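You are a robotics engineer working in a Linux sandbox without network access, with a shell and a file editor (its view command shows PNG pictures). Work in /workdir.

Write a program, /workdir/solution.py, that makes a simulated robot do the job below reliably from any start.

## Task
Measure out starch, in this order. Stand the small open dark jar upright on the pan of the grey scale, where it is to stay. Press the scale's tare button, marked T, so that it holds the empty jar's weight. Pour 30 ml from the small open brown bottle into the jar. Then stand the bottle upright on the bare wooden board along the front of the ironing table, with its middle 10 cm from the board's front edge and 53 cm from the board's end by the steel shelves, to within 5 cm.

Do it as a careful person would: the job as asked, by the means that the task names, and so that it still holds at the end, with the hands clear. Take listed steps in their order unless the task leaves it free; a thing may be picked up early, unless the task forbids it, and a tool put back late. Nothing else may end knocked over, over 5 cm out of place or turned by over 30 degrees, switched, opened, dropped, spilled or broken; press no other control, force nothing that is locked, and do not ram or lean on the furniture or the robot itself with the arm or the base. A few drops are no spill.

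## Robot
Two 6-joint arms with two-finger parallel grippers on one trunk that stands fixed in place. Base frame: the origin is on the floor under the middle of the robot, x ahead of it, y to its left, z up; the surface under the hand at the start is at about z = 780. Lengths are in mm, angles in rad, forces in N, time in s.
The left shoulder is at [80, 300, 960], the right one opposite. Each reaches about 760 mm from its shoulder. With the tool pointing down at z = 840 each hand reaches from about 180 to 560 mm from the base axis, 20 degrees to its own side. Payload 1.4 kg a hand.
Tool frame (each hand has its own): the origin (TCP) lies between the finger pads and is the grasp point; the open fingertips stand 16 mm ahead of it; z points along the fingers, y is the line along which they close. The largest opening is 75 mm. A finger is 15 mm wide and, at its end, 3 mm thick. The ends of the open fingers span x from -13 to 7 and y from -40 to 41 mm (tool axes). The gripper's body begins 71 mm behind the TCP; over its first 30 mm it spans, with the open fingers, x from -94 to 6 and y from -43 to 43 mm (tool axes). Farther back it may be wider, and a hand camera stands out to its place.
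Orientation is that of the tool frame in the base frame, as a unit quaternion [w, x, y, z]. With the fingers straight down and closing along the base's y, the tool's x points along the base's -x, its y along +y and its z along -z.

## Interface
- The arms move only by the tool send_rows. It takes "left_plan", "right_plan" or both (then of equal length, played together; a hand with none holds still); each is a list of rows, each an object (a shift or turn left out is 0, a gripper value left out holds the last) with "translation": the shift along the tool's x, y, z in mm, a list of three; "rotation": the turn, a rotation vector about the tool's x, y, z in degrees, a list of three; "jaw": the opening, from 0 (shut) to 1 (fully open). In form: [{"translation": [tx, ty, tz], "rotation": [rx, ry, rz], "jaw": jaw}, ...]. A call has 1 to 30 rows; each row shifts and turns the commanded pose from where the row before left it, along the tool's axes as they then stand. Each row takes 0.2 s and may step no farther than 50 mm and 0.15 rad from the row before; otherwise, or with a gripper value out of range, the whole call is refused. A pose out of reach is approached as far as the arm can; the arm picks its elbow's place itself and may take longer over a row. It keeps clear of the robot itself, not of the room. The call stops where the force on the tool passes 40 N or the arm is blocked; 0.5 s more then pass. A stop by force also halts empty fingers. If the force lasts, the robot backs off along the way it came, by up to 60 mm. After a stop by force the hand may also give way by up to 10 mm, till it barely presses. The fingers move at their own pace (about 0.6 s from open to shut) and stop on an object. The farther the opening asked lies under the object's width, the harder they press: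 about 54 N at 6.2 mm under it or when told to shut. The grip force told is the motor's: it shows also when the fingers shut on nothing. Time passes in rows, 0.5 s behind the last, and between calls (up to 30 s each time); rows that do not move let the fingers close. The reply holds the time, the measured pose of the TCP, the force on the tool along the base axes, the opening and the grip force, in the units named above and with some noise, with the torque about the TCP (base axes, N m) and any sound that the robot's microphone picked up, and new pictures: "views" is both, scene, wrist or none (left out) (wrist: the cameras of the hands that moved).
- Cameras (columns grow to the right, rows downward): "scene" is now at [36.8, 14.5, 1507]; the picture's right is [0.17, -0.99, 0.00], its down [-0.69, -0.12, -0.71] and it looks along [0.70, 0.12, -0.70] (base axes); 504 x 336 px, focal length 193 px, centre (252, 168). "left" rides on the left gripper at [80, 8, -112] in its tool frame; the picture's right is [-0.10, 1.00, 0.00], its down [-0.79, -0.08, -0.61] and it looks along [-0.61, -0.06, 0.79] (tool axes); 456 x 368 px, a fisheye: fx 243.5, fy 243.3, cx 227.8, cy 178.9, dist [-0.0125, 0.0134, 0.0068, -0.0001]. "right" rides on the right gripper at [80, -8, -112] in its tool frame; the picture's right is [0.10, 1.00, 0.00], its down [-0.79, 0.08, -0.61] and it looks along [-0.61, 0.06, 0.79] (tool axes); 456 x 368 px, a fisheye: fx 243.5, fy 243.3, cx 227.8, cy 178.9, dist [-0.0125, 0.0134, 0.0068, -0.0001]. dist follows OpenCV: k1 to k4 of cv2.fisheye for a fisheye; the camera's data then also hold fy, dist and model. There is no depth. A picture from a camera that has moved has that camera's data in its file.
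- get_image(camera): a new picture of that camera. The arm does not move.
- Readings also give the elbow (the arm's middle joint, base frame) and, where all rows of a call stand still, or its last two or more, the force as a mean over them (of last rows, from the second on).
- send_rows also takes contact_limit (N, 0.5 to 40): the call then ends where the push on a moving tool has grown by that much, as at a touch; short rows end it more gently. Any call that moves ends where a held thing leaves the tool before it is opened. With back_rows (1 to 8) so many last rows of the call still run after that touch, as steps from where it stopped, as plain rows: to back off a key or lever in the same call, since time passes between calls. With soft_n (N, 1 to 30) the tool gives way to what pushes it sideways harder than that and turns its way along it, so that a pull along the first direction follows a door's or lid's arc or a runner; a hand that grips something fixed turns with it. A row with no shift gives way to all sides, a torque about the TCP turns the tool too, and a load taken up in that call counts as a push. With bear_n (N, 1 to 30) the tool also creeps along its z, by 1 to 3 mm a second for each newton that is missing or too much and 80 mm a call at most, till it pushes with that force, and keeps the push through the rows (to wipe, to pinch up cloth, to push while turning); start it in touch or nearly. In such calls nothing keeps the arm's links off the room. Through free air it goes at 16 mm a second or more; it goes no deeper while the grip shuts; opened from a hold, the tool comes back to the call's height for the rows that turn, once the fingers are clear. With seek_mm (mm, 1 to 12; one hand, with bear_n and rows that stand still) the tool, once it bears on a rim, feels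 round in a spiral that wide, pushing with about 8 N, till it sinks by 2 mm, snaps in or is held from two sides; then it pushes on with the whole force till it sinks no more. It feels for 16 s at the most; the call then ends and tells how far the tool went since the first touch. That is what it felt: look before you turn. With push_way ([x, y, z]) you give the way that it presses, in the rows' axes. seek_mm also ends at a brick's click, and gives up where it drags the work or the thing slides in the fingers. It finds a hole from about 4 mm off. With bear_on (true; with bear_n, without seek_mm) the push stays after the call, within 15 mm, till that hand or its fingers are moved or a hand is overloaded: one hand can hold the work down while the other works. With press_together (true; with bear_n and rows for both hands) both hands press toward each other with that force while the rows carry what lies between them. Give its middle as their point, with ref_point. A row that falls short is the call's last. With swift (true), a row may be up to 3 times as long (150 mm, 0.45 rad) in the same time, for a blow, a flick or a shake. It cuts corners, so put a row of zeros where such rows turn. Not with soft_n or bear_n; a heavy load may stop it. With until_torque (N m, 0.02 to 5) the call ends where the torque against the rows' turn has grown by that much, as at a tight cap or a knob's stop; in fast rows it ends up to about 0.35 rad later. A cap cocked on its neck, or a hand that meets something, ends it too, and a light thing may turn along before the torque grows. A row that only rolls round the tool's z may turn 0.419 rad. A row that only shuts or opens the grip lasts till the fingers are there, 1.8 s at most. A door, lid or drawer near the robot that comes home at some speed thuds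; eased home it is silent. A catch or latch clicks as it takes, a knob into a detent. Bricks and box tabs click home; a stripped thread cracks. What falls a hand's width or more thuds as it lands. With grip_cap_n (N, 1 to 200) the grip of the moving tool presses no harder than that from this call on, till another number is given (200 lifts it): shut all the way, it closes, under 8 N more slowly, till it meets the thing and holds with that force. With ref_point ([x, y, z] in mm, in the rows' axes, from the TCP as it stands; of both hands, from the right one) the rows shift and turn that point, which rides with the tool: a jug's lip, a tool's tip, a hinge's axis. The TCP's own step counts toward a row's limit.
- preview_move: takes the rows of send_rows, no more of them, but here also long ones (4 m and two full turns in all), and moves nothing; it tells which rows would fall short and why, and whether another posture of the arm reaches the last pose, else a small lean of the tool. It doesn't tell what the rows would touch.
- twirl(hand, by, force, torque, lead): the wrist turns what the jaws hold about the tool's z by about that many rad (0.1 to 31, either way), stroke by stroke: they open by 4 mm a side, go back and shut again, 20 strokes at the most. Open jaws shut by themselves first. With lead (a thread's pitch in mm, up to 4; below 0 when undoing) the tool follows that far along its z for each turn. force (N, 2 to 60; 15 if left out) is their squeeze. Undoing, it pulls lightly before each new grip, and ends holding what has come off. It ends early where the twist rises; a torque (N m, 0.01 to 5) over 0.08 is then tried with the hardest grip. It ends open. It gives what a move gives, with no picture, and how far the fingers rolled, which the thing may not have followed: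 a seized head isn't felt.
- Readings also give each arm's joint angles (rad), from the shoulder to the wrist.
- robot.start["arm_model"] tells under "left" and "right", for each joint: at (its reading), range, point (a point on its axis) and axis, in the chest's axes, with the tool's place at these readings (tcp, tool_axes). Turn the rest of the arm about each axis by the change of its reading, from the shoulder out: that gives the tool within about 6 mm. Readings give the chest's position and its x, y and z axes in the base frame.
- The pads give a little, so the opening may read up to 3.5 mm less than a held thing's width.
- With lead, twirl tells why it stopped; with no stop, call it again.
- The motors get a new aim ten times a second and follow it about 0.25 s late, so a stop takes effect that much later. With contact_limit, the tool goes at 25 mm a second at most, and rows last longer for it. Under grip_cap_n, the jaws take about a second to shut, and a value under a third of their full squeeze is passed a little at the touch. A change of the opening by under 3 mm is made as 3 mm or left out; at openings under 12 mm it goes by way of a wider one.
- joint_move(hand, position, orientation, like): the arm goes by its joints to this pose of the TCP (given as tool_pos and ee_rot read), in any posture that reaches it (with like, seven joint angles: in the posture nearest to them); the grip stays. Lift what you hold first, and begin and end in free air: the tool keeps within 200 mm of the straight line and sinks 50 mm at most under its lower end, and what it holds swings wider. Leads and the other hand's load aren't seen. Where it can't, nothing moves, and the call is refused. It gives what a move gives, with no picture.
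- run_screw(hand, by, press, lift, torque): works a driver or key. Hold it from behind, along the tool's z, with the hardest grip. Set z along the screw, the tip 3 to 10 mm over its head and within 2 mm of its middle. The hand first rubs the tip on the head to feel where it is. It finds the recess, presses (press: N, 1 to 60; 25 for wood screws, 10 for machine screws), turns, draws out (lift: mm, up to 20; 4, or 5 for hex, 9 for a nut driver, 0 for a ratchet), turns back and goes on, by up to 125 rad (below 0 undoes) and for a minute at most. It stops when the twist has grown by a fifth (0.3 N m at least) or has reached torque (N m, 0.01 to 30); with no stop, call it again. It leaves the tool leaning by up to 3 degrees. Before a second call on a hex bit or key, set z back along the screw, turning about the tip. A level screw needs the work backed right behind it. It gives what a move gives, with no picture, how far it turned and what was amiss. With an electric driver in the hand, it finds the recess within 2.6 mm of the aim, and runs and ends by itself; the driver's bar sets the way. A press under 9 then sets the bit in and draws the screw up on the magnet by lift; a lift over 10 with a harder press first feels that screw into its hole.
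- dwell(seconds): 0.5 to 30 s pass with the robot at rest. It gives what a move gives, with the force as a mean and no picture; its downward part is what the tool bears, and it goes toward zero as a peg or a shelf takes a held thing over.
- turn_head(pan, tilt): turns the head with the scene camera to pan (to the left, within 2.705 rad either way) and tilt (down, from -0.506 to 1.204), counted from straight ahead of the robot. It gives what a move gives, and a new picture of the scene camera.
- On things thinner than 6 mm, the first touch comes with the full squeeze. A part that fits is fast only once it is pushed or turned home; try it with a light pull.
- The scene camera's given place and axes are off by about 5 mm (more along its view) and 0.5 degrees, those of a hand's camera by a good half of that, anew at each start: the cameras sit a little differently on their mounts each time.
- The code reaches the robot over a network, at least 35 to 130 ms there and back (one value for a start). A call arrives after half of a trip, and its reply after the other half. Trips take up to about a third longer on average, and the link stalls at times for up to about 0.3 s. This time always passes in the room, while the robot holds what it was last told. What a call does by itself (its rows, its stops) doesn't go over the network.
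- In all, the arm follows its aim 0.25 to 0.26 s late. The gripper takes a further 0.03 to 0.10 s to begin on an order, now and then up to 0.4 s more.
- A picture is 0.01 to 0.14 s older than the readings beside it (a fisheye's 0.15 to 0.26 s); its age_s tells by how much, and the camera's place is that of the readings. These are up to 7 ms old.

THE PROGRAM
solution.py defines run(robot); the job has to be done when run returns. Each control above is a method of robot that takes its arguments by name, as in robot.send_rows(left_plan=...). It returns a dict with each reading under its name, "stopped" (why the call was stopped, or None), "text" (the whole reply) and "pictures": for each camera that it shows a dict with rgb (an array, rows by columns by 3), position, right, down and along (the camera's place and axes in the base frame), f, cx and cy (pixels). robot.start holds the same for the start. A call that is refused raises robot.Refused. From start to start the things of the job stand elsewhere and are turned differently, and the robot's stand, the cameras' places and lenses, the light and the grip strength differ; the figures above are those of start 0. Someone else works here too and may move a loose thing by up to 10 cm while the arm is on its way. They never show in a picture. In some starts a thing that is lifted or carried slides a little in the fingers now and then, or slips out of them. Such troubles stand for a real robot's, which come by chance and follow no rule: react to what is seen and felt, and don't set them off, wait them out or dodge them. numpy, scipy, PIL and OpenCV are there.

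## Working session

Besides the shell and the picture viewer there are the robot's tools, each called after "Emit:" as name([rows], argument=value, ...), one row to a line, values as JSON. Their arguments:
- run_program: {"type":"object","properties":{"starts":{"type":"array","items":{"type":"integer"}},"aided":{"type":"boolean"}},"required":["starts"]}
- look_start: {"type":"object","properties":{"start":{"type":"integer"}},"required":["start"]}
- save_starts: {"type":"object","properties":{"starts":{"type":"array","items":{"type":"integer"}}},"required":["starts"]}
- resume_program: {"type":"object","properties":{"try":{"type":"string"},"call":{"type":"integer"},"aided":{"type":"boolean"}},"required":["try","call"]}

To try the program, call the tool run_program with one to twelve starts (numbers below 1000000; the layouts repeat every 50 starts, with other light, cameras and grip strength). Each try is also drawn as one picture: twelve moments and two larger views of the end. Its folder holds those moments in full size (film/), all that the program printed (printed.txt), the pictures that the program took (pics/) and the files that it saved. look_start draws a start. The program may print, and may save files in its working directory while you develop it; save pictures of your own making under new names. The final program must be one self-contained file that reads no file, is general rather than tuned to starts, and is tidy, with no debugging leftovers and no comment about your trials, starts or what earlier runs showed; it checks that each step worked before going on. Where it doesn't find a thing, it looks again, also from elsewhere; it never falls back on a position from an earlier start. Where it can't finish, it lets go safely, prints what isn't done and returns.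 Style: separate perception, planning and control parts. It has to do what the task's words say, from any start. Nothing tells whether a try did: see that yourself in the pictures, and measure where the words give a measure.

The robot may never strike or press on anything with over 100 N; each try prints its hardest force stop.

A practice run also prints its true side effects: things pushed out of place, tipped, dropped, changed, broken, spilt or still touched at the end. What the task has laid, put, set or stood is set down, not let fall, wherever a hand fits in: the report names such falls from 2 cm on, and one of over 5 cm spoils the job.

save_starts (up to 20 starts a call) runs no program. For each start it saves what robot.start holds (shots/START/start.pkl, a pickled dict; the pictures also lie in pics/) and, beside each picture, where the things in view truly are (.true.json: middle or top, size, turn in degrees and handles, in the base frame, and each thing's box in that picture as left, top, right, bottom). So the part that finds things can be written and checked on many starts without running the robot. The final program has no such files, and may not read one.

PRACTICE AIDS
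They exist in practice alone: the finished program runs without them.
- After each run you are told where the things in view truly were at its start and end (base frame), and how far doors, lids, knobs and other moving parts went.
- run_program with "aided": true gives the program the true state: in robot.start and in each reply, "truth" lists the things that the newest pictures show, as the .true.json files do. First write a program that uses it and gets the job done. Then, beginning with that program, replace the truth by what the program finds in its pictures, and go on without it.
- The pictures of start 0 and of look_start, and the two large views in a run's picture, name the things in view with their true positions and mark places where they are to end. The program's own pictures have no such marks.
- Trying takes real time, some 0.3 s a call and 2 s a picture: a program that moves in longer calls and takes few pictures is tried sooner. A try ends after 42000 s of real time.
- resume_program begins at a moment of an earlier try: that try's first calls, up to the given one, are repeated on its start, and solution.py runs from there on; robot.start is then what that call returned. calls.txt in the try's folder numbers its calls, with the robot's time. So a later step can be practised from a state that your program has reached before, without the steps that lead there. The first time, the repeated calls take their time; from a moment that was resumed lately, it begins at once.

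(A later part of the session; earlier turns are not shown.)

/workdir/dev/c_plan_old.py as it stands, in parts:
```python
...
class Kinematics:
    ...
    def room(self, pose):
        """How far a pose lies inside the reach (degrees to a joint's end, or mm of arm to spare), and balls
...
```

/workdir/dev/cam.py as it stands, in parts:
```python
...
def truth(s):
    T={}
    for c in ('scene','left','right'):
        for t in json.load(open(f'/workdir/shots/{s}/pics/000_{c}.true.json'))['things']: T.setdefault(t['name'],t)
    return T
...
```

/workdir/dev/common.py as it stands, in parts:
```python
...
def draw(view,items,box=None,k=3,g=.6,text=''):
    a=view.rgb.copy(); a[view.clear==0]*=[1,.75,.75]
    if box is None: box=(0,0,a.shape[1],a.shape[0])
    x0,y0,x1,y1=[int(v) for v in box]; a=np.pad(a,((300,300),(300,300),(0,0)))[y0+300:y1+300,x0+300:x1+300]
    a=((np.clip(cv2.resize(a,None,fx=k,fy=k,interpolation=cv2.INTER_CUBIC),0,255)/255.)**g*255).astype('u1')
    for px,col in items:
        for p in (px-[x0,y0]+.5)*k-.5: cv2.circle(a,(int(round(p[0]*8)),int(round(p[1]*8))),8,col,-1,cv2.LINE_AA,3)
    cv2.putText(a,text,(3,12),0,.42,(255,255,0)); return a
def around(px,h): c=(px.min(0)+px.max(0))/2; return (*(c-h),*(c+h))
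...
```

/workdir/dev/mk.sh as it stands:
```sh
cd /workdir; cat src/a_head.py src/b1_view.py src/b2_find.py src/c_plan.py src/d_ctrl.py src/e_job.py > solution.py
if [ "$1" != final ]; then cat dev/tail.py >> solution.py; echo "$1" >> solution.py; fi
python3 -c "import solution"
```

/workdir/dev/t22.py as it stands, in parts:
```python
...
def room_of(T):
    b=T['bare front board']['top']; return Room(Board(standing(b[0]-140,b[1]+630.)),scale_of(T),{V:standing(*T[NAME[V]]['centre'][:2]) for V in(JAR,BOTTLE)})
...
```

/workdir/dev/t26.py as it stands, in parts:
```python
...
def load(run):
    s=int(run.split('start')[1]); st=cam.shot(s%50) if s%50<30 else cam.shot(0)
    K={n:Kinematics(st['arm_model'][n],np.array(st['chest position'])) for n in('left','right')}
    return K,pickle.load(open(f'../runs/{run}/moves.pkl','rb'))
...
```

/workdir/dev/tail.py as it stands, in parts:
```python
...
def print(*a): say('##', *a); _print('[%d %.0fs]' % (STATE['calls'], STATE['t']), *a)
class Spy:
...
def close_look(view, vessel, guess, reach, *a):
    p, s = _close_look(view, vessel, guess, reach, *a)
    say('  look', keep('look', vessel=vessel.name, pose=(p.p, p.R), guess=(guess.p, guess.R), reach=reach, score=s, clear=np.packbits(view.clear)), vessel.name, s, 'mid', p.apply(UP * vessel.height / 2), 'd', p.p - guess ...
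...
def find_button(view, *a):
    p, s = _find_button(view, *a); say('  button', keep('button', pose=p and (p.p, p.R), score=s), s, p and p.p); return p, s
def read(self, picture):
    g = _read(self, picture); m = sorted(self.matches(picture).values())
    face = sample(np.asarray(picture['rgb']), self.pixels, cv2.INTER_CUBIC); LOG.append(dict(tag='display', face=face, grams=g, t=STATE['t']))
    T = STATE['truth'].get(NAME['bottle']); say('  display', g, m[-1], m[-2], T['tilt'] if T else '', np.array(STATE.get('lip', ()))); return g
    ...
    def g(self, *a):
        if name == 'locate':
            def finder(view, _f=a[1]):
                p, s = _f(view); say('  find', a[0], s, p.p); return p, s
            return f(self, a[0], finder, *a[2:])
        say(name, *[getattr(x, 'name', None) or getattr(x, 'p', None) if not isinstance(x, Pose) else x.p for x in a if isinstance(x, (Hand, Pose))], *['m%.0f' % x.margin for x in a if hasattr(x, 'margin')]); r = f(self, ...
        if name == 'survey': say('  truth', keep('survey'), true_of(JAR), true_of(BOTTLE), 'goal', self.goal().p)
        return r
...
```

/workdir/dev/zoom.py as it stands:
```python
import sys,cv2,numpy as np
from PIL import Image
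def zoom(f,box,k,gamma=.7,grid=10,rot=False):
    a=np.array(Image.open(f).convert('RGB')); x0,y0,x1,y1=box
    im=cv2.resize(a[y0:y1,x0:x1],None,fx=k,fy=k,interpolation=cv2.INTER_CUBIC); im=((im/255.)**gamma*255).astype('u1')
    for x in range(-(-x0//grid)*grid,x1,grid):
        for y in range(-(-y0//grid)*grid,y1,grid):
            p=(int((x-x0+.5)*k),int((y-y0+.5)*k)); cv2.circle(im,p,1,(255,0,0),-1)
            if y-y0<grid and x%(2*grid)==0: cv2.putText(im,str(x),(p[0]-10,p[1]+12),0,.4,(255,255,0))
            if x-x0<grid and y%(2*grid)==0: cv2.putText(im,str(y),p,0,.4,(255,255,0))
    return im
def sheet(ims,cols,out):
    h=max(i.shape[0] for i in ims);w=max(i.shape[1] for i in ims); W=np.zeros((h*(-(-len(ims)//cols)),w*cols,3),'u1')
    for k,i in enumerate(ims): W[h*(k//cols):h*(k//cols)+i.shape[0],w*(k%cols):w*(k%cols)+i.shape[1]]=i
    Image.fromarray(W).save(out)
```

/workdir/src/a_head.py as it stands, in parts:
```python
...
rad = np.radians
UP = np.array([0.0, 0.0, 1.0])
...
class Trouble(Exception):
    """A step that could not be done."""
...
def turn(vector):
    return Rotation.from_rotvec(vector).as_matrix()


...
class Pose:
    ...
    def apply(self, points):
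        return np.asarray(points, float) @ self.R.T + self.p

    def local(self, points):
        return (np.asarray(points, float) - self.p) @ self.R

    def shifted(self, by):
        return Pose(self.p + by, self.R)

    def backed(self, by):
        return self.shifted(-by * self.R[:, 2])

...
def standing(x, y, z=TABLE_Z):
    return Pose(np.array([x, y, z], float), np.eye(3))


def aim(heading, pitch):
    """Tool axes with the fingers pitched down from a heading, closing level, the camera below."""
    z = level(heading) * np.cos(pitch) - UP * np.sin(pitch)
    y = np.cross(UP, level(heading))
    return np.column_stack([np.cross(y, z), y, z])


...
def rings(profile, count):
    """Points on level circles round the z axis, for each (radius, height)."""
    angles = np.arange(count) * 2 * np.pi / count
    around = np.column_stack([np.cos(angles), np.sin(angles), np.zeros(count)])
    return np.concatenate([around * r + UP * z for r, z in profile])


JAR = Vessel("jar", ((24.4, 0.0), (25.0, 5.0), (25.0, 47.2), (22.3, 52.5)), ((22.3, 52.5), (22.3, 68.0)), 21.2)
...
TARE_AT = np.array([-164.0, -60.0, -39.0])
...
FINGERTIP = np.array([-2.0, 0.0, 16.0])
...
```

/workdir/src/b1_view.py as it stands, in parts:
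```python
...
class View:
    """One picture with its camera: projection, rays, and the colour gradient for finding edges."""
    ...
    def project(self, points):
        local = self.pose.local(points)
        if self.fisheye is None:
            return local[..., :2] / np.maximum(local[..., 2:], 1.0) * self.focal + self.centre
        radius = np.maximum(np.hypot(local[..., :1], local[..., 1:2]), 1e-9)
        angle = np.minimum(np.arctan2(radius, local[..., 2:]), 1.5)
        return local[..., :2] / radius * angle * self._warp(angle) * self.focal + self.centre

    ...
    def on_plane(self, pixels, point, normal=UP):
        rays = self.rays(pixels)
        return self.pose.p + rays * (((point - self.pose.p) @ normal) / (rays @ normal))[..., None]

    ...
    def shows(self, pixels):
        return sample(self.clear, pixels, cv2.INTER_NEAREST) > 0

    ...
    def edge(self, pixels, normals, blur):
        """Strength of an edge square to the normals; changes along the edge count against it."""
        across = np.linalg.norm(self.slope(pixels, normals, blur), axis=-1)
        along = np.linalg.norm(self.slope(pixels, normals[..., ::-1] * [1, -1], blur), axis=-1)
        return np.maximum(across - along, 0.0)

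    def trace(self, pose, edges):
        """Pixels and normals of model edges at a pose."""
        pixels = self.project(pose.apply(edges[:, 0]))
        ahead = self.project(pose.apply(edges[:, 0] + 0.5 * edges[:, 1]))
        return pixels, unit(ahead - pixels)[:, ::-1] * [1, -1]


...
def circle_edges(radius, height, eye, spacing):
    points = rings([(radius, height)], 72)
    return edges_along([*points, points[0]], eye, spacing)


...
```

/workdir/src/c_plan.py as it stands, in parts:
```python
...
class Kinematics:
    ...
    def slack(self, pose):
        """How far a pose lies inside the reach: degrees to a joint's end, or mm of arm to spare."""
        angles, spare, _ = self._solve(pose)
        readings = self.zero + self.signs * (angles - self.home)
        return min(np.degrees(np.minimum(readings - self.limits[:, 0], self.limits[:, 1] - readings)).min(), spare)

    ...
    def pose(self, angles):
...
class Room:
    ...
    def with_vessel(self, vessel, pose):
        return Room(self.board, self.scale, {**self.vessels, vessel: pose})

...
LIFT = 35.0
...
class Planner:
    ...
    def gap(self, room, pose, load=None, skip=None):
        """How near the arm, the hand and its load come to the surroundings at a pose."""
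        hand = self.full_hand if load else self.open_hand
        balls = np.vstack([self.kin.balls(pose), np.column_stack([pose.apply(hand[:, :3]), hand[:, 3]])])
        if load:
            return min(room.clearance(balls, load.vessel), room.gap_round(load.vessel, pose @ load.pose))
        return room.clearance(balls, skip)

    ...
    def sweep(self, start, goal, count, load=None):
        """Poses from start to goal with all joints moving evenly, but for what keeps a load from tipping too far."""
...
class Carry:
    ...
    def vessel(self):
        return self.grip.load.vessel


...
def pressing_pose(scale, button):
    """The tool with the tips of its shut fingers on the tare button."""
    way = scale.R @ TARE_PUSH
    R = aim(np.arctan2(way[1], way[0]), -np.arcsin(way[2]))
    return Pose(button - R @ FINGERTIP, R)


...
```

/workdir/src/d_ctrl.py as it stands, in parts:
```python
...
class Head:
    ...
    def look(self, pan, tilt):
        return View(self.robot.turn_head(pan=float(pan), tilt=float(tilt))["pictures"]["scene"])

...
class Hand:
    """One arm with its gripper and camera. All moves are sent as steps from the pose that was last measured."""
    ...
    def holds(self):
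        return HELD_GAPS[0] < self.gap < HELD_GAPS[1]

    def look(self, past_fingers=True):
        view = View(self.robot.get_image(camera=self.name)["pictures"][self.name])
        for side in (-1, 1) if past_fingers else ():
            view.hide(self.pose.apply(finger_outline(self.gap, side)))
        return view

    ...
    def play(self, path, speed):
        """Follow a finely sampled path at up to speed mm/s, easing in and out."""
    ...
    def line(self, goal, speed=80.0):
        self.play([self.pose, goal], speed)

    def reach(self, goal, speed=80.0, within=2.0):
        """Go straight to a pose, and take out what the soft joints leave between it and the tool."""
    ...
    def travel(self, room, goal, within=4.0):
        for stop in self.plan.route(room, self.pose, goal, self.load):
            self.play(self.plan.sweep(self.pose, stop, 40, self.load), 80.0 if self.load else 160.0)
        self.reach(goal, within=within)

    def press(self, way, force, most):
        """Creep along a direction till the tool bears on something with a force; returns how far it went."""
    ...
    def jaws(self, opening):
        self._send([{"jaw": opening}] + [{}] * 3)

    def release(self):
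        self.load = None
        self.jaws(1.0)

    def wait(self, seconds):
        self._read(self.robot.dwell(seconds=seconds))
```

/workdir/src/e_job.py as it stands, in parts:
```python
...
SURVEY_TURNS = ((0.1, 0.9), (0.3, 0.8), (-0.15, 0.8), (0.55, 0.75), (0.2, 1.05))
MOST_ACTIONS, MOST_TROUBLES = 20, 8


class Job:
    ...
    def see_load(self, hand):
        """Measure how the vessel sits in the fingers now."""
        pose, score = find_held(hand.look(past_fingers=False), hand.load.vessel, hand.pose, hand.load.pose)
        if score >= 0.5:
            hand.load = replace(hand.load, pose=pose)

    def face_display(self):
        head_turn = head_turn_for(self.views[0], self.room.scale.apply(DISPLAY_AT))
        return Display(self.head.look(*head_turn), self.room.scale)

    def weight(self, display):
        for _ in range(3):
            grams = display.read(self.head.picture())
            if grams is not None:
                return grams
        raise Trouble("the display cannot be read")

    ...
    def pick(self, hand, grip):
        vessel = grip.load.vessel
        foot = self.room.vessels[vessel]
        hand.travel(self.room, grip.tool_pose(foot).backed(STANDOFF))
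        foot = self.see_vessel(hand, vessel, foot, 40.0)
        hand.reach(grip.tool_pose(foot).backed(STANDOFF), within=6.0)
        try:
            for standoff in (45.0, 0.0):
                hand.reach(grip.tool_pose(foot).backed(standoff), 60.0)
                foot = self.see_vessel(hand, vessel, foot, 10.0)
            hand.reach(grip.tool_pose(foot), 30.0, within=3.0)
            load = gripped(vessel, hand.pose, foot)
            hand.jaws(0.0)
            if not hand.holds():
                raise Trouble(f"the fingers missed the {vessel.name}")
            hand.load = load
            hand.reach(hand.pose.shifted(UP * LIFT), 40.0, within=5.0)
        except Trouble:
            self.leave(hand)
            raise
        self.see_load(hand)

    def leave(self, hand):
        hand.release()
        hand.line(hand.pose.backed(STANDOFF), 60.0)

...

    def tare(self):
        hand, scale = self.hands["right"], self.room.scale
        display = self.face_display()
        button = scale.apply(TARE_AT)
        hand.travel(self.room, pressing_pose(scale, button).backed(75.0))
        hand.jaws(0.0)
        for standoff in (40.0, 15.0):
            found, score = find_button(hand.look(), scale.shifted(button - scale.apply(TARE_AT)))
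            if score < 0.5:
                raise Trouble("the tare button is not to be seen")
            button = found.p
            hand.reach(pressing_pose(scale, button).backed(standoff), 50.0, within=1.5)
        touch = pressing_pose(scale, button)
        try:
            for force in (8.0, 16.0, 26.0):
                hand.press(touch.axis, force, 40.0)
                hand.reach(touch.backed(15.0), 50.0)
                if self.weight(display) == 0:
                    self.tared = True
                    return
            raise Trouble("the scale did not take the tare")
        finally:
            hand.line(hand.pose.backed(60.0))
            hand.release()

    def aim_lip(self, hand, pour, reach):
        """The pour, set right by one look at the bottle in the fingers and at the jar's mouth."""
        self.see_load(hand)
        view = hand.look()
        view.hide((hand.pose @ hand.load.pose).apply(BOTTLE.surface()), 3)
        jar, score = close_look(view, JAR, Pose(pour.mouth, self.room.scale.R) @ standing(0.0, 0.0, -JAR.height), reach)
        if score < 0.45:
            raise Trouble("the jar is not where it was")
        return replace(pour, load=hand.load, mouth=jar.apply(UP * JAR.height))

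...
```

```bash
cd /workdir && cat > dev/x4.py <<'EOF'

import pickle
def run(robot):
    R=Hand(robot,'right'); pics=[]
    rim=np.array([609.,-166.,959.]); cam=np.array([80.,-8,-112])
    for dx,h,pitch in ((0,200,40),(-10,165,40),(-55,160,35),(-85,150,30)):
        Rm=aim(rad(15),rad(pitch))@turn(UP*-np.pi*0.55)
        goal=Pose(rim+[dx,0,h]-Rm@cam,Rm); print(goal.p,R.plan.kin.slack(goal))
        R.play(R.plan.sweep(R.pose,goal,40),120); R.reach(goal,within=6)
        pics.append(robot.get_image(camera='right')['pictures']['right'])
    pickle.dump(pics,open('pics.pkl','wb'))
EOF
cd dev; python3 - <<'EOF'
from t22 import *
rim=np.array([609.,-166.,959.]); cam_=np.array([80.,-8,-112]); room=room_of(cam.truth(2)).with_vessel(JAR,standing(609,-166,891))
for roll in (-.55,-.65,.55,.65):
  for dx,h,pitch in ((0,200,40),(-10,165,40),(-55,160,35),(-85,150,30)):
    Rm=aim(rad(15),rad(pitch))@turn(UP*np.pi*roll); g=Pose(rim+[dx,0,h]-Rm@cam_,Rm); print(roll,g.p,P['right'].kin.slack(g),P['right'].gap(room,g))
EOF
```

```text
-0.55 [ 659.1  -72.1 1071.4] 3.4142990180623656 48.92188656028253
-0.55 [ 649.1  -72.1 1036.4] 27.202464312626564 60.7019395075889
-0.55 [ 611.2  -70.2 1038. ] 27.87111159445809 68.82867787451849
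-0.55 [ 587.7  -68.4 1035.3] 27.798253022156153 72.21717920062866
-0.65 [ 647.4  -85.7 1053.7] 8.161201341857103 66.0465682617662
-0.65 [ 637.4  -85.7 1018.7] 8.503911311370437 40.9088166615328
-0.65 [ 601.   -83.4 1019.2] 9.221602418248422 41.7617276432471
-0.65 [ 579.2  -81.2 1015.4] 9.190998670037153 46.84518294353177
0.55 [ 709.8 -222.1 1083.5] -17.068729638672153 -20.429091977939304
0.55 [ 699.8 -222.1 1048.5] 8.851539352387078 -8.649039030632931
0.55 [ 660.8 -220.5 1051. ] 27.637122501551023 31.651070220030196
0.55 [ 636.2 -219.  1049. ] 26.565815567440236 53.369125393284946
0.65 [ 693.1 -221.  1064.6] 10.398345388404895 -1.6220375708707135
0.65 [ 683.1 -221.  1029.6] 10.391008427783198 10.15801537643566
0.65 [ 645.8 -218.9 1030.8] 9.35122354871571 38.549155933444545
0.65 [ 623.  -217.  1027.7] 8.24904252172118 31.9564371561433
```

```bash
cd /workdir && sed -i 's/((0,200,40),(-10,165,40),(-55,160,35),(-85,150,30))/((-85,160,30),(-45,160,35),(-5,160,40))/' dev/x4.py && cat src/a_head.py src/b1_view.py src/b2_find.py src/c_plan.py src/d_ctrl.py dev/x4.py > solution.py && python3 -c "import solution"
```

```text
(no output)
```

Emit:
resume_program(try="013_start2", call=136)

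```text
start 2: the program ran to its end; ended at 252 s after 8 calls; force stops 0; side effects: none; picture: runs/014_start2/film.png
truly, at the start (base frame, mm): small dark jar middle [409.0, -5.0, 814.0], turned 73.0 degrees; laundry scale pan top [641.0, -156.0, 893.0], turned -95.0 degrees; laundry scale tare button middle [475.0, -202.0, 845.0], slid to -0.0 (shut 0.0, open 2.0); brown starch bottle middle [465.0, 348.0, 829.0], turned -100.0 degrees; bare front board top [410.0, 20.0, 780.0], turned -90.0 degrees; iron rest middle [610.0, 419.0, 793.0], turned -90.0 degrees; small jar's cap middle [640.0, 229.0, 787.0], turned -90.0 degrees; laundry scale middle [617.0, -153.0, 997.0], turned -95.0 degrees; starch bottle's cap middle [660.0, 129.0, 787.0], turned -90.0 degrees
truly, at the end (base frame, mm): small dark jar middle [609.0, -166.0, 925.0], turned 96.0 degrees; laundry scale pan top [641.0, -155.0, 893.0], turned -95.0 degrees; laundry scale tare button middle [475.0, -202.0, 845.0], slid to -0.0 (shut 0.0, open 2.0); brown starch bottle middle [391.0, 110.0, 829.0], turned -130.0 degrees; bare front board top [410.0, 20.0, 780.0], turned -90.0 degrees; laundry scale middle [617.0, -153.0, 997.0], turned -95.0 degrees; maroon wrap middle [860.0, -131.0, 851.0], its own corners [[775.0, 50.0, 832.0], [770.0, -309.0, 832.0], [766.0, -308.0, 834.0], [783.0, 47.0, 844.0]], 23% lying open; cream shawl middle [884.0, -116.0, 875.0], its own corners [[785.0, 44.0, 867.0], [768.0, -254.0, 877.0], [768.0, -254.0, 883.0], [787.0, 40.0, 876.0]], 24% lying open; green scarf middle [854.0, -130.0, 834.0], its own corners [[773.0, 50.0, 819.0], [746.0, -315.0, 809.0], [763.0, -302.0, 817.0], [778.0, 46.0, 825.0]], 22% lying open; striped towel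 middle [869.0, -132.0, 816.0], its own corners [[783.0, 52.0, 812.0], [748.0, -301.0, 801.0], [753.0, -302.0, 805.0], [794.0, 44.0, 821.0]], 23% lying open; starch bottle's cap middle [660.0, 129.0, 787.0], turned -90.0 degrees; navy towel middle [920.0, -103.0, 794.0], its own corners [[789.0, 60.0, 790.0], [812.0, -269.0, 787.0], [816.0, -270.0, 793.0], [793.0, 52.0, 797.0]], 27% lying open; small jar's cap middle [640.0, 229.0, 787.0], turned -90.0 degrees; iron rest middle [610.0, 419.0, 793.0], turned -90.0 degrees
truly, parts that move: laundry scale tare button slides from 0 (shut) to 2 (open) mm: -0 at the start, -0 to 2 on the way, -0 at the end; iron's heat dial turns from 0 (shut) to 270 (open) degrees: 0 at the start, 0 to 0 on the way, 0 at the end
[ 587.70282921  -68.42408435 1045.31899679] 27.791278894708775
[ 621.18092488  -70.17162334 1038.0354148 ] 27.500415799898505
[ 654.07066285  -72.07681231 1031.36802218] 26.677389620887823
```

```bash
cd /workdir/dev && python3 - <<'EOF'
from common import *
pics=pickle.load(open('../runs/014_start2/pics.pkl','rb')); ims=[]
for p in pics:
    v=View(p); pose,s=close_look(v,JAR,Pose(np.array([609,-166,891.]),turn([0,-rad(3),0])),40.); print(pose.p,s,pose.local(v.pose.p))
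    px=v.project(pose.apply(rings([(JAR.bore,68)],24)))
    ims.append(draw(v,[(px,(0,255,0))],around(px,60),4,g=.45))
sheet(ims,3,'../v/a.png')
EOF
```

```text
[ 618.1 -164.8  896.5] 0.64449096311625 [-53.7  -3.4 235. ]
[ 613.8 -169.4  893.5] 0.6843531306288015 [-34.7  -4.8 228.9]
[ 613.2 -166.7  897.7] 0.6901763868739141 [  1.7  -0.3 220.2]
```

View /workdir/v/a.png

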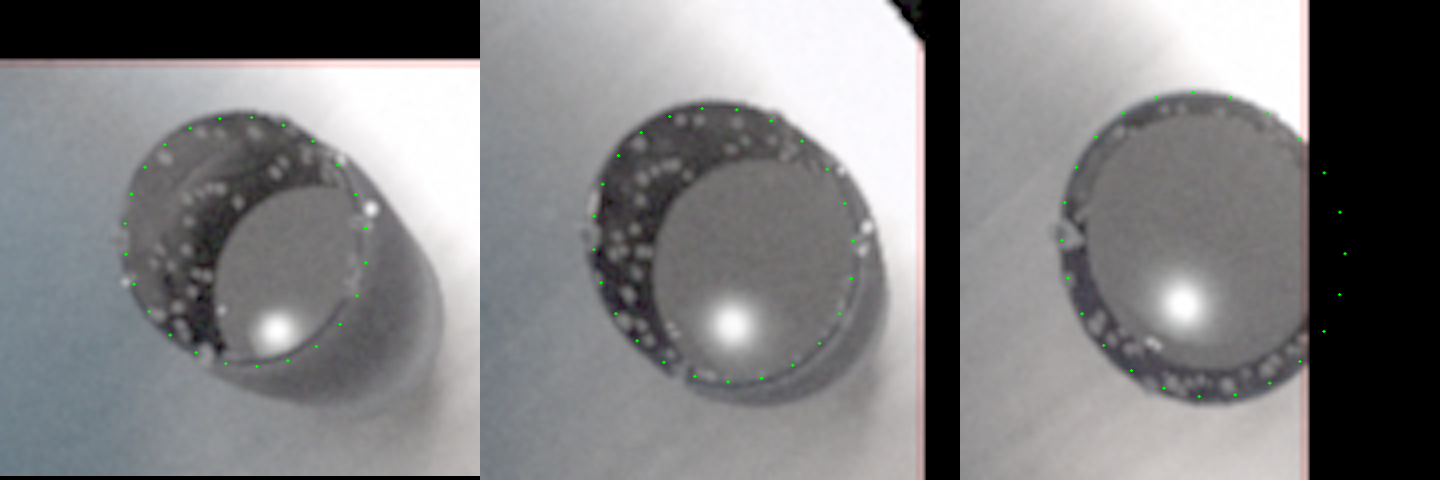

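```bash
cd /workdir/dev && python3 - <<'EOF'
from common import *
pics=pickle.load(open('../runs/014_start2/pics.pkl','rb')); V=[]
for p in pics:
    v=View(p); pose,s=close_look(v,JAR,Pose(np.array([609,-166,891.]),turn([0,-rad(3),0])),40.,lean=0.001); V.append((v,pose))
best=[]
for h in np.arange(8,40,.5):
  for r in np.arange(19,25,.25):
    sc=[]
    for v,pose in V:
        e=circle_edges(r,h,pose.local(v.pose.p),1.5); px,n=v.trace(pose,e)
        hit=pose.local(v.on_plane(px,pose.apply(UP*68),pose.axis)); ok=(np.hypot(hit[:,0],hit[:,1])<19.5)&v.shows(px)
        sc.append(v.edge(px[ok],n[ok],.9).mean() if ok.sum()>10 else 0)
    best.append((np.mean(sc),h,r,sc))
best.sort(reverse=True)
for b in best[:6]: print('%.3f h %.1f r %.2f'%b[:3],'ml (1.5 mm bottom) %.1f'%(np.pi*b[2]**2*(b[1]-1.5)/1000),np.round(b[3],2).tolist())
_,h,r,_=best[0]
sheet([draw(v,[(v.project(pose.apply(rings([(r,h)],36))),(0,255,0))],around(v.project(pose.apply(rings([(JAR.bore,68)],24))),60),4,g=.45) for v,pose in V],3,'../v/a.png')
EOF
```

```text
0.191 h 22.0 r 22.50 ml (1.5 mm bottom) 32.6 [0.3, 0.18, 0.1]
0.190 h 22.5 r 22.25 ml (1.5 mm bottom) 32.7 [0.3, 0.18, 0.1]
0.190 h 23.0 r 22.25 ml (1.5 mm bottom) 33.4 [0.29, 0.18, 0.1]
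0.190 h 21.5 r 22.50 ml (1.5 mm bottom) 31.8 [0.3, 0.18, 0.1]
0.189 h 20.5 r 23.00 ml (1.5 mm bottom) 31.6 [0.3, 0.18, 0.09]
0.189 h 21.5 r 22.75 ml (1.5 mm bottom) 32.5 [0.3, 0.18, 0.09]
```

```bash
cd /workdir && python3 - <<'EOF'
import re
def sub(path, old, new):
    s=open(path).read(); assert s.count(old)==1,(path,old,s.count(old)); open(path,'w').write(s.replace(old,new))
J='src/e_job.py'
s=open(J).read()
a=s.index('    def tare(self):'); b=s.index('    def aim_lip(')
s=s[:a]+'''    def tare(self):
        hand, scale = self.hands["right"], self.room.scale
        display = self.face_display()
        button = scale.apply(TARE_AT)
        hand.travel(self.room, pressing_pose(scale, button).backed(75.0))
        hand.jaws(0.0)
        button, trust = self.see_button(hand, button, 0.8), 0.4
        hand.reach(pressing_pose(scale, button).backed(45.0), 50.0, within=3.0)
        try:
            for force in (8.0, 14.0, 22.0):
                button = self.see_button(hand, button, trust)
                hand.reach(pressing_pose(scale, button).backed(18.0), 50.0, within=1.5)
                hand.press(hand.pose.axis, force, 50.0)
                button, trust = hand.pose.backed(ARM_GIVE).apply(FINGERTIP), 0.0
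                hand.line(hand.pose.backed(50.0), 50.0)
                hand.wait(1.0)
                if self.weight(display) == 0:
                    self.tared = True
                    return
            raise Trouble("the scale did not take the tare")
        finally:
            hand.line(hand.pose.backed(30.0))
            hand.release()

'''+s[b:]
open(J,'w').write(s)
sub(J,'''    def face_display(self):''','''    def see_button(self, hand, guess, trust):
        """A picture tells the tare button's bearing well but its distance poorly, so that is trusted only in part."""
        view, scale = hand.look(), self.room.scale
        found, score = find_button(view, scale.shifted(guess - scale.apply(TARE_AT)))
        if score < 0.5:
            raise Trouble("the tare button is not to be seen")
        return view.on_plane(view.project(found.p), guess + trust * (found.p - guess), found.axis)

    def face_display(self):''')
sub(J,'''            if not hand.holds():
                raise Trouble(f"the fingers missed the {vessel.name}")
            hand.load = load
            hand.reach(hand.pose.shifted(UP * LIFT), 40.0, within=5.0)
        except Trouble:
            self.leave(hand)
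            raise
        self.see_load(hand)
''','''            if not hand.holds():
                raise Trouble(f"the fingers missed the {vessel.name}")
        except Trouble:
            self.leave(hand)
            raise
        hand.load = load
        hand.reach(hand.pose.shifted(UP * LIFT), 40.0, within=5.0)
        self.see_load(hand)
''')
sub(J,'''MOST_ACTIONS, MOST_TROUBLES = 20, 8
''','''MOST_ACTIONS, MOST_TROUBLES = 20, 8
ARM_GIVE = 4.0
''')
EOF
sh dev/mk.sh
```

```text
(no output)
```

Emit:
run_program(starts=[6,7,8,9,10,11,12,15,16,17,18,19], aided=true)

```text
start 6: the program ran to its end; ended at 257 s after 150 calls; force stops 0; side effects: none; picture: runs/015_start6/film.png
truly, at the start (base frame, mm): small dark jar middle [522.0, 77.0, 814.0], turned 162.0 degrees; laundry scale pan top [641.0, -156.0, 893.0], turned -95.0 degrees; brown starch bottle middle [493.0, 256.0, 829.0], turned 155.0 degrees; bare front board top [410.0, 20.0, 780.0], turned -90.0 degrees; iron rest middle [610.0, 383.0, 793.0], turned -90.0 degrees; small jar's cap middle [640.0, 193.0, 787.0], turned -90.0 degrees; laundry scale middle [617.0, -153.0, 997.0], turned -95.0 degrees; starch bottle's cap middle [660.0, 93.0, 787.0], turned -90.0 degrees
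truly, at the end (base frame, mm): small dark jar middle [613.0, -168.0, 925.0], turned 148.0 degrees; laundry scale pan top [641.0, -155.0, 893.0], turned -95.0 degrees; laundry scale tare button middle [475.0, -202.0, 845.0], slid to -0.0 (shut 0.0, open 2.0); brown starch bottle middle [383.0, 111.0, 829.0], turned 133.0 degrees; bare front board top [410.0, 20.0, 780.0], turned -90.0 degrees; iron rest middle [610.0, 383.0, 793.0], turned -90.0 degrees
truly, parts that move: laundry scale tare button slides from 0 (shut) to 2 (open) mm: -0 at the start, -0 to 2 on the way, -0 at the end
[136 220s] The scale shows 30 g of starch.

start 7: the program ran to its end; ended at 279 s after 154 calls; force stops 0; side effects: none; picture: runs/015_start7/film.png
truly, at the start (base frame, mm): small dark jar middle [401.0, 38.0, 814.0], turned -57.0 degrees; laundry scale pan top [627.0, -135.0, 892.0], turned -94.0 degrees; laundry scale tare button middle [462.0, -183.0, 845.0], slid to -0.0 (shut 0.0, open 2.0); brown starch bottle middle [311.0, 200.0, 829.0], turned -115.0 degrees; bare front board top [410.0, 20.0, 780.0], turned -90.0 degrees; iron rest middle [610.0, 381.0, 793.0], turned -90.0 degrees; laundry scale middle [603.0, -133.0, 996.0], turned -94.0 degrees; small jar's cap middle [640.0, 191.0, 787.0], turned -90.0 degrees; starch bottle's cap middle [660.0, 91.0, 787.0], turned -90.0 degrees
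truly, at the end (base frame, mm): small dark jar middle [605.0, -155.0, 925.0], turned -31.0 degrees; laundry scale pan top [627.0, -135.0, 892.0], turned -94.0 degrees; laundry scale tare button middle [462.0, -183.0, 845.0], slid to -0.0 (shut 0.0, open 2.0); brown starch bottle middle [385.0, 113.0, 829.0], turned 139.0 degrees; bare front board top [410.0, 20.0, 780.0], turned -90.0 degrees; iron rest middle [610.0, 381.0, 793.0], turned -90.0 degrees
truly, parts that move: laundry scale tare button slides from 0 (shut) to 2 (open) mm: -0 at the start, -0 to 2 on the way, -0 at the end
[138 240s] The scale shows 30 g of starch.

start 8: the program ran to its end; ended at 270 s after 148 calls; force stops 0; side effects: none; picture: runs/015_start8/film.png
truly, at the start (base frame, mm): small dark jar middle [452.0, 193.0, 814.0], turned 6.0 degrees; laundry scale pan top [641.0, -106.0, 893.0], turned -95.0 degrees; laundry scale tare button middle [475.0, -152.0, 845.0], slid to -0.0 (shut 0.0, open 2.0); brown starch bottle middle [384.0, 314.0, 829.0], turned -12.0 degrees; bare front board top [410.0, 70.0, 780.0], turned -90.0 degrees; iron rest middle [610.0, 397.0, 793.0], turned -90.0 degrees; small jar's cap middle [640.0, 207.0, 787.0], turned -90.0 degrees; laundry scale middle [617.0, -103.0, 997.0], turned -95.0 degrees; starch bottle's cap middle [660.0, 107.0, 787.0], turned -90.0 degrees; iron's heat dial middle [651.0, -645.0, 838.0], turned to 0.0 degrees (shut 0.0, open 270.0); iron middle [661.0, -634.0, 840.0], turned 50.0 degrees
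truly, at the end (base frame, mm): small dark jar middle [607.0, -115.0, 925.0], turned 44.0 degrees; laundry scale pan top [641.0, -105.0, 893.0], turned -95.0 degrees; laundry scale tare button middle [475.0, -152.0, 845.0], slid to -0.0 (shut 0.0, open 2.0); brown starch bottle middle [382.0, 173.0, 829.0], turned -34.0 degrees; bare front board top [410.0, 70.0, 780.0], turned -90.0 degrees; iron rest middle [610.0, 397.0, 793.0], turned -90.0 degrees
truly, parts that move: laundry scale tare button slides from 0 (shut) to 2 (open) mm: -0 at the start, -0 to 2 on the way, -0 at the end; iron's heat dial turns from 0 (shut) to 270 (open) degrees: 0 at the start, 0 to 0 on the way, 0 at the end
[129 226s] The scale shows 30 g of starch.

start 9: the program ran to its end; ended at 265 s after 151 calls; force stops 0; side effects: none; picture: runs/015_start9/film.png
truly, at the start (base frame, mm): small dark jar middle [537.0, 70.0, 814.0], turned -9.0 degrees; laundry scale pan top [723.0, -149.0, 896.0], turned -91.0 degrees; laundry scale tare button middle [561.0, -207.0, 845.0], slid to -0.0 (shut 0.0, open 2.0); brown starch bottle middle [478.0, 363.0, 829.0], turned -147.0 degrees; bare front board top [460.0, 20.0, 780.0], turned -90.0 degrees; small jar's cap middle [690.0, 351.0, 787.0], turned -90.0 degrees; starch bottle's cap middle [710.0, 251.0, 787.0], turned -90.0 degrees; laundry scale middle [696.0, -149.0, 1000.0], turned -91.0 degrees; iron rest middle [660.0, 541.0, 793.0], turned -90.0 degrees
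truly, at the end (base frame, mm): small dark jar middle [645.0, -196.0, 925.0], turned -20.0 degrees; laundry scale pan top [723.0, -149.0, 896.0], turned -91.0 degrees; laundry scale tare button middle [561.0, -207.0, 845.0], slid to -0.0 (shut 0.0, open 2.0); brown starch bottle middle [412.0, 116.0, 829.0], turned -180.0 degrees; bare front board top [460.0, 20.0, 780.0], turned -90.0 degrees
truly, parts that move: laundry scale tare button slides from 0 (shut) to 2 (open) mm: -0 at the start, -0 to 2 on the way, -0 at the end
[136 227s] The scale shows 30 g of starch.

start 10: the program ran to its end; ended at 296 s after 168 calls; force stops 0; side effects: none; picture: runs/015_start10/film.png
truly, at the start (base frame, mm): small dark jar middle [421.0, 88.0, 814.0], turned -179.0 degrees; laundry scale pan top [591.0, -156.0, 893.0], turned -95.0 degrees; laundry scale tare button middle [425.0, -202.0, 845.0], slid to -0.0 (shut 0.0, open 2.0); brown starch bottle middle [349.0, 316.0, 829.0], turned -22.0 degrees; bare front board top [360.0, 20.0, 780.0], turned -90.0 degrees; small jar's cap middle [590.0, 251.0, 787.0], turned -90.0 degrees; iron rest middle [560.0, 441.0, 793.0], turned -90.0 degrees; laundry scale middle [567.0, -153.0, 997.0], turned -95.0 degrees; starch bottle's cap middle [610.0, 151.0, 787.0], turned -90.0 degrees; green scarf middle [804.0, -130.0, 834.0], its own corners [[723.0, 50.0, 819.0], [696.0, -315.0, 809.0], [713.0, -302.0, 817.0], [728.0, 46.0, 825.0]], 22% lying open; iron's heat dial middle [601.0, -695.0, 838.0], turned to 0.0 degrees (shut 0.0, open 270.0); maroon wrap middle [810.0, -131.0, 851.0], its own corners [[725.0, 50.0, 832.0], [720.0, -309.0, 832.0], [716.0, -308.0, 834.0], [733.0, 47.0,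 844.0]], 23% lying open
truly, at the end (base frame, mm): small dark jar middle [593.0, -152.0, 927.0], turned 175.0 degrees; laundry scale pan top [591.0, -155.0, 893.0], turned -95.0 degrees; laundry scale tare button middle [425.0, -202.0, 845.0], slid to -0.0 (shut 0.0, open 2.0); brown starch bottle middle [323.0, 133.0, 829.0], turned -51.0 degrees; bare front board top [360.0, 20.0, 780.0], turned -90.0 degrees; iron rest middle [560.0, 441.0, 793.0], turned -90.0 degrees; small jar's cap middle [590.0, 251.0, 787.0], turned -90.0 degrees; laundry scale middle [567.0, -153.0, 997.0], turned -95.0 degrees
truly, parts that move: laundry scale tare button slides from 0 (shut) to 2 (open) mm: -0 at the start, -0 to 2 on the way, -0 at the end; iron's heat dial turns from 0 (shut) to 270 (open) degrees: 0 at the start, 0 to 0 on the way, 0 at the end
[134 221s] The scale shows 30 g of starch.

start 11: the program ran to its end; ended at 315 s after 179 calls; force stops 0; side effects: none; picture: runs/015_start11/film.png
truly, at the start (base frame, mm): small dark jar middle [506.0, 171.0, 814.0], turned 5.0 degrees; laundry scale pan top [722.0, -151.0, 896.0], turned -91.0 degrees; laundry scale tare button middle [561.0, -209.0, 845.0], slid to -0.0 (shut 0.0, open 2.0); brown starch bottle middle [545.0, 266.0, 829.0], turned 17.0 degrees; bare front board top [460.0, 20.0, 780.0], turned -90.0 degrees; small jar's cap middle [690.0, 260.0, 787.0], turned -90.0 degrees; iron rest middle [660.0, 450.0, 793.0], turned -90.0 degrees; laundry scale middle [695.0, -151.0, 1000.0], turned -91.0 degrees; starch bottle's cap middle [710.0, 160.0, 787.0], turned -90.0 degrees
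truly, at the end (base frame, mm): small dark jar middle [647.0, -207.0, 926.0], turned -53.0 degrees; laundry scale pan top [722.0, -151.0, 896.0], turned -91.0 degrees; laundry scale tare button middle [561.0, -209.0, 845.0], slid to -0.0 (shut 0.0, open 2.0); brown starch bottle middle [421.0, 101.0, 829.0], turned -38.0 degrees; bare front board top [460.0, 20.0, 780.0], turned -90.0 degrees; iron rest middle [660.0, 450.0, 793.0], turned -90.0 degrees
truly, parts that move: laundry scale tare button slides from 0 (shut) to 2 (open) mm: -0 at the start, -0 to 2 on the way, -0 at the end
[137 233s] The scale shows 30 g of starch.

start 12: the program ran to its end; ended at 311 s after 169 calls; force stops 0; side effects: none; picture: runs/015_start12/film.png
truly, at the start (base frame, mm): small dark jar middle [400.0, 113.0, 814.0], turned -169.0 degrees; laundry scale pan top [591.0, -156.0, 893.0], turned -95.0 degrees; laundry scale tare button middle [425.0, -202.0, 845.0], slid to -0.0 (shut 0.0, open 2.0); brown starch bottle middle [395.0, 394.0, 829.0], turned -178.0 degrees; bare front board top [360.0, 20.0, 780.0], turned -90.0 degrees; iron rest middle [560.0, 315.0, 793.0], turned -90.0 degrees; laundry scale middle [567.0, -153.0, 997.0], turned -95.0 degrees; small jar's cap middle [590.0, 125.0, 787.0], turned -90.0 degrees; starch bottle's cap middle [610.0, 25.0, 787.0], turned -90.0 degrees; green scarf middle [804.0, -130.0, 834.0], its own corners [[723.0, 50.0, 819.0], [696.0, -315.0, 809.0], [713.0, -302.0, 817.0], [728.0, 46.0, 825.0]], 22% lying open; maroon wrap middle [810.0, -131.0, 851.0], its own corners [[725.0, 50.0, 832.0], [720.0, -309.0, 832.0], [716.0, -308.0, 834.0], [733.0, 47.0, 844.0]], 23% lying open
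truly, at the end (base frame, mm): small dark jar middle [590.0, -136.0, 926.0], turned 124.0 degrees; laundry scale pan top [591.0, -155.0, 893.0], turned -95.0 degrees; laundry scale tare button middle [425.0, -202.0, 845.0], slid to -0.0 (shut 0.0, open 2.0); brown starch bottle middle [317.0, 131.0, 829.0], turned 120.0 degrees; bare front board top [360.0, 20.0, 780.0], turned -90.0 degrees; iron rest middle [560.0, 315.0, 793.0], turned -90.0 degrees
truly, parts that move: laundry scale tare button slides from 0 (shut) to 2 (open) mm: -0 at the start, -0 to 2 on the way, -0 at the end
[135 233s] The scale shows 30 g of starch.

start 15: the program ran to its end; ended at 258 s after 148 calls; force stops 0; side effects: none; picture: runs/015_start15/film.png
truly, at the start (base frame, mm): small dark jar middle [412.0, 66.0, 814.0], turned 122.0 degrees; laundry scale pan top [641.0, -206.0, 893.0], turned -95.0 degrees; laundry scale tare button middle [475.0, -252.0, 845.0], slid to -0.0 (shut 0.0, open 2.0); brown starch bottle middle [507.0, 136.0, 829.0], turned -170.0 degrees; bare front board top [410.0, -30.0, 780.0], turned -90.0 degrees; iron rest middle [610.0, 328.0, 793.0], turned -90.0 degrees; laundry scale middle [617.0, -203.0, 997.0], turned -95.0 degrees; small jar's cap middle [640.0, 138.0, 787.0], turned -90.0 degrees; starch bottle's cap middle [660.0, 38.0, 787.0], turned -90.0 degrees
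truly, at the end (base frame, mm): small dark jar middle [618.0, -202.0, 926.0], turned 40.0 degrees; laundry scale pan top [641.0, -205.0, 893.0], turned -95.0 degrees; laundry scale tare button middle [475.0, -252.0, 845.0], slid to -0.0 (shut 0.0, open 2.0); brown starch bottle middle [379.0, 55.0, 829.0], turned 117.0 degrees; bare front board top [410.0, -30.0, 780.0], turned -90.0 degrees; iron rest middle [610.0, 328.0, 793.0], turned -90.0 degrees
truly, parts that move: laundry scale tare button slides from 0 (shut) to 2 (open) mm: -0 at the start, -0 to 2 on the way, -0 at the end
[134 223s] The scale shows 30 g of starch.

start 16: the program ran to its end; ended at 317 s after 167 calls; force stops 0; side effects: none; picture: runs/015_start16/film.png
truly, at the start (base frame, mm): small dark jar middle [505.0, 116.0, 814.0], turned -100.0 degrees; laundry scale pan top [641.0, -106.0, 893.0], turned -95.0 degrees; laundry scale tare button middle [475.0, -152.0, 845.0], slid to -0.0 (shut 0.0, open 2.0); brown starch bottle middle [334.0, 401.0, 829.0], turned 120.0 degrees; bare front board top [410.0, 70.0, 780.0], turned -90.0 degrees; iron rest middle [610.0, 365.0, 793.0], turned -90.0 degrees; small jar's cap middle [640.0, 175.0, 787.0], turned -90.0 degrees; laundry scale middle [617.0, -103.0, 997.0], turned -95.0 degrees; starch bottle's cap middle [660.0, 75.0, 787.0], turned -90.0 degrees; iron's heat dial middle [651.0, -645.0, 838.0], turned to 0.0 degrees (shut 0.0, open 270.0); iron middle [661.0, -634.0, 840.0], turned 50.0 degrees
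truly, at the end (base frame, mm): small dark jar middle [581.0, -140.0, 924.0], turned -115.0 degrees; laundry scale pan top [641.0, -105.0, 893.0], turned -95.0 degrees; laundry scale tare button middle [475.0, -152.0, 845.0], slid to -0.0 (shut 0.0, open 2.0); brown starch bottle middle [380.0, 165.0, 829.0], turned 75.0 degrees; bare front board top [410.0, 70.0, 780.0], turned -90.0 degrees; iron rest middle [610.0, 365.0, 793.0], turned -90.0 degrees
truly, parts that move: laundry scale tare button slides from 0 (shut) to 2 (open) mm: -0 at the start, -0 to 2 on the way, -0 at the end; iron's heat dial turns from 0 (shut) to 270 (open) degrees: 0 at the start, 0 to 0 on the way, 0 at the end
[151 276s] The scale shows 30 g of starch.

start 17: the program ran to its end; ended at 266 s after 153 calls; force stops 0; side effects: none; picture: runs/015_start17/film.png
truly, at the start (base frame, mm): small dark jar middle [421.0, 109.0, 814.0], turned -175.0 degrees; laundry scale pan top [593.0, -159.0, 894.0], turned -97.0 degrees; laundry scale tare button middle [426.0, -200.0, 845.0], slid to -0.0 (shut 0.0, open 2.0); brown starch bottle middle [475.0, 366.0, 829.0], turned -135.0 degrees; bare front board top [410.0, 20.0, 780.0], turned -90.0 degrees; laundry scale middle [567.0, -156.0, 998.0], turned -97.0 degrees; small jar's cap middle [640.0, 337.0, 787.0], turned -90.0 degrees; starch bottle's cap middle [660.0, 237.0, 787.0], turned -90.0 degrees; iron rest middle [610.0, 527.0, 793.0], turned -90.0 degrees; green scarf middle [798.0, -140.0, 839.0], its own corners [[731.0, 39.0, 821.0], [692.0, -323.0, 812.0], [709.0, -311.0, 820.0], [738.0, 37.0, 826.0]], 19% lying open; maroon wrap middle [805.0, -143.0, 857.0], its own corners [[734.0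, 40.0, 833.0], [717.0, -318.0, 835.0], [712.0, -316.0, 836.0], [741.0, 37.0, 844.0]], 21% lying open
truly, at the end (base frame, mm): small dark jar middle [578.0, -150.0, 927.0], turned 136.0 degrees; laundry scale pan top [593.0, -159.0, 894.0], turned -97.0 degrees; laundry scale tare button middle [426.0, -200.0, 845.0], slid to -0.0 (shut 0.0, open 2.0); brown starch bottle middle [374.0, 130.0, 829.0], turned -159.0 degrees; bare front board top [410.0, 20.0, 780.0], turned -90.0 degrees; iron rest middle [610.0, 527.0, 793.0], turned -90.0 degrees; small jar's cap middle [640.0, 337.0, 787.0], turned -90.0 degrees
truly, parts that move: laundry scale tare button slides from 0 (shut) to 2 (open) mm: -0 at the start, -0 to 2 on the way, -0 at the end
[138 226s] The scale shows 30 g of starch.

start 18: the program ran to its end; ended at 261 s after 151 calls; force stops 0; side effects: none; picture: runs/015_start18/film.png
truly, at the start (base frame, mm): small dark jar middle [574.0, 62.0, 814.0], turned -1.0 degrees; laundry scale pan top [705.0, -194.0, 894.0], turned -93.0 degrees; laundry scale tare button middle [540.0, -245.0, 845.0], slid to -0.0 (shut 0.0, open 2.0); brown starch bottle middle [455.0, 160.0, 829.0], turned -45.0 degrees; bare front board top [460.0, -30.0, 780.0], turned -90.0 degrees; iron rest middle [660.0, 271.0, 793.0], turned -90.0 degrees; laundry scale middle [679.0, -192.0, 998.0], turned -93.0 degrees; small jar's cap middle [690.0, 81.0, 787.0], turned -90.0 degrees; starch bottle's cap middle [710.0, -19.0, 787.0], turned -90.0 degrees
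truly, at the end (base frame, mm): small dark jar middle [637.0, -227.0, 925.0], turned -32.0 degrees; laundry scale pan top [705.0, -194.0, 894.0], turned -93.0 degrees; laundry scale tare button middle [540.0, -245.0, 845.0], slid to -0.0 (shut 0.0, open 2.0); brown starch bottle middle [414.0, 79.0, 829.0], turned -67.0 degrees; bare front board top [460.0, -30.0, 780.0], turned -90.0 degrees
truly, parts that move: laundry scale tare button slides from 0 (shut) to 2 (open) mm: -0 at the start, -0 to 2 on the way, -0 at the end
[135 223s] The scale shows 30 g of starch.

start 19: the program ran to its end; ended at 304 s after 175 calls; force stops 0; side effects: none; picture: runs/015_start19/film.png
truly, at the start (base frame, mm): small dark jar middle [540.0, 183.0, 814.0], turned 99.0 degrees; laundry scale pan top [691.0, -156.0, 893.0], turned -95.0 degrees; laundry scale tare button middle [525.0, -202.0, 845.0], slid to -0.0 (shut 0.0, open 2.0); brown starch bottle middle [523.0, 108.0, 829.0], turned 60.0 degrees; bare front board top [460.0, 20.0, 780.0], turned -90.0 degrees; small jar's cap middle [690.0, 279.0, 787.0], turned -90.0 degrees; iron rest middle [660.0, 469.0, 793.0], turned -90.0 degrees; laundry scale middle [667.0, -153.0, 997.0], turned -95.0 degrees; starch bottle's cap middle [710.0, 179.0, 787.0], turned -90.0 degrees
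truly, at the end (base frame, mm): small dark jar middle [617.0, -203.0, 924.0], turned 91.0 degrees; laundry scale pan top [691.0, -155.0, 893.0], turned -95.0 degrees; laundry scale tare button middle [525.0, -202.0, 845.0], slid to -0.0 (shut 0.0, open 2.0); brown starch bottle middle [414.0, 121.0, 829.0], turned 53.0 degrees; bare front board top [460.0, 20.0, 780.0], turned -90.0 degrees; iron rest middle [660.0, 469.0, 793.0], turned -90.0 degrees
truly, parts that move: laundry scale tare button slides from 0 (shut) to 2 (open) mm: -0 at the start, -0 to 2 on the way, -0 at the end
[160 267s] The scale shows 30 g of starch.
```

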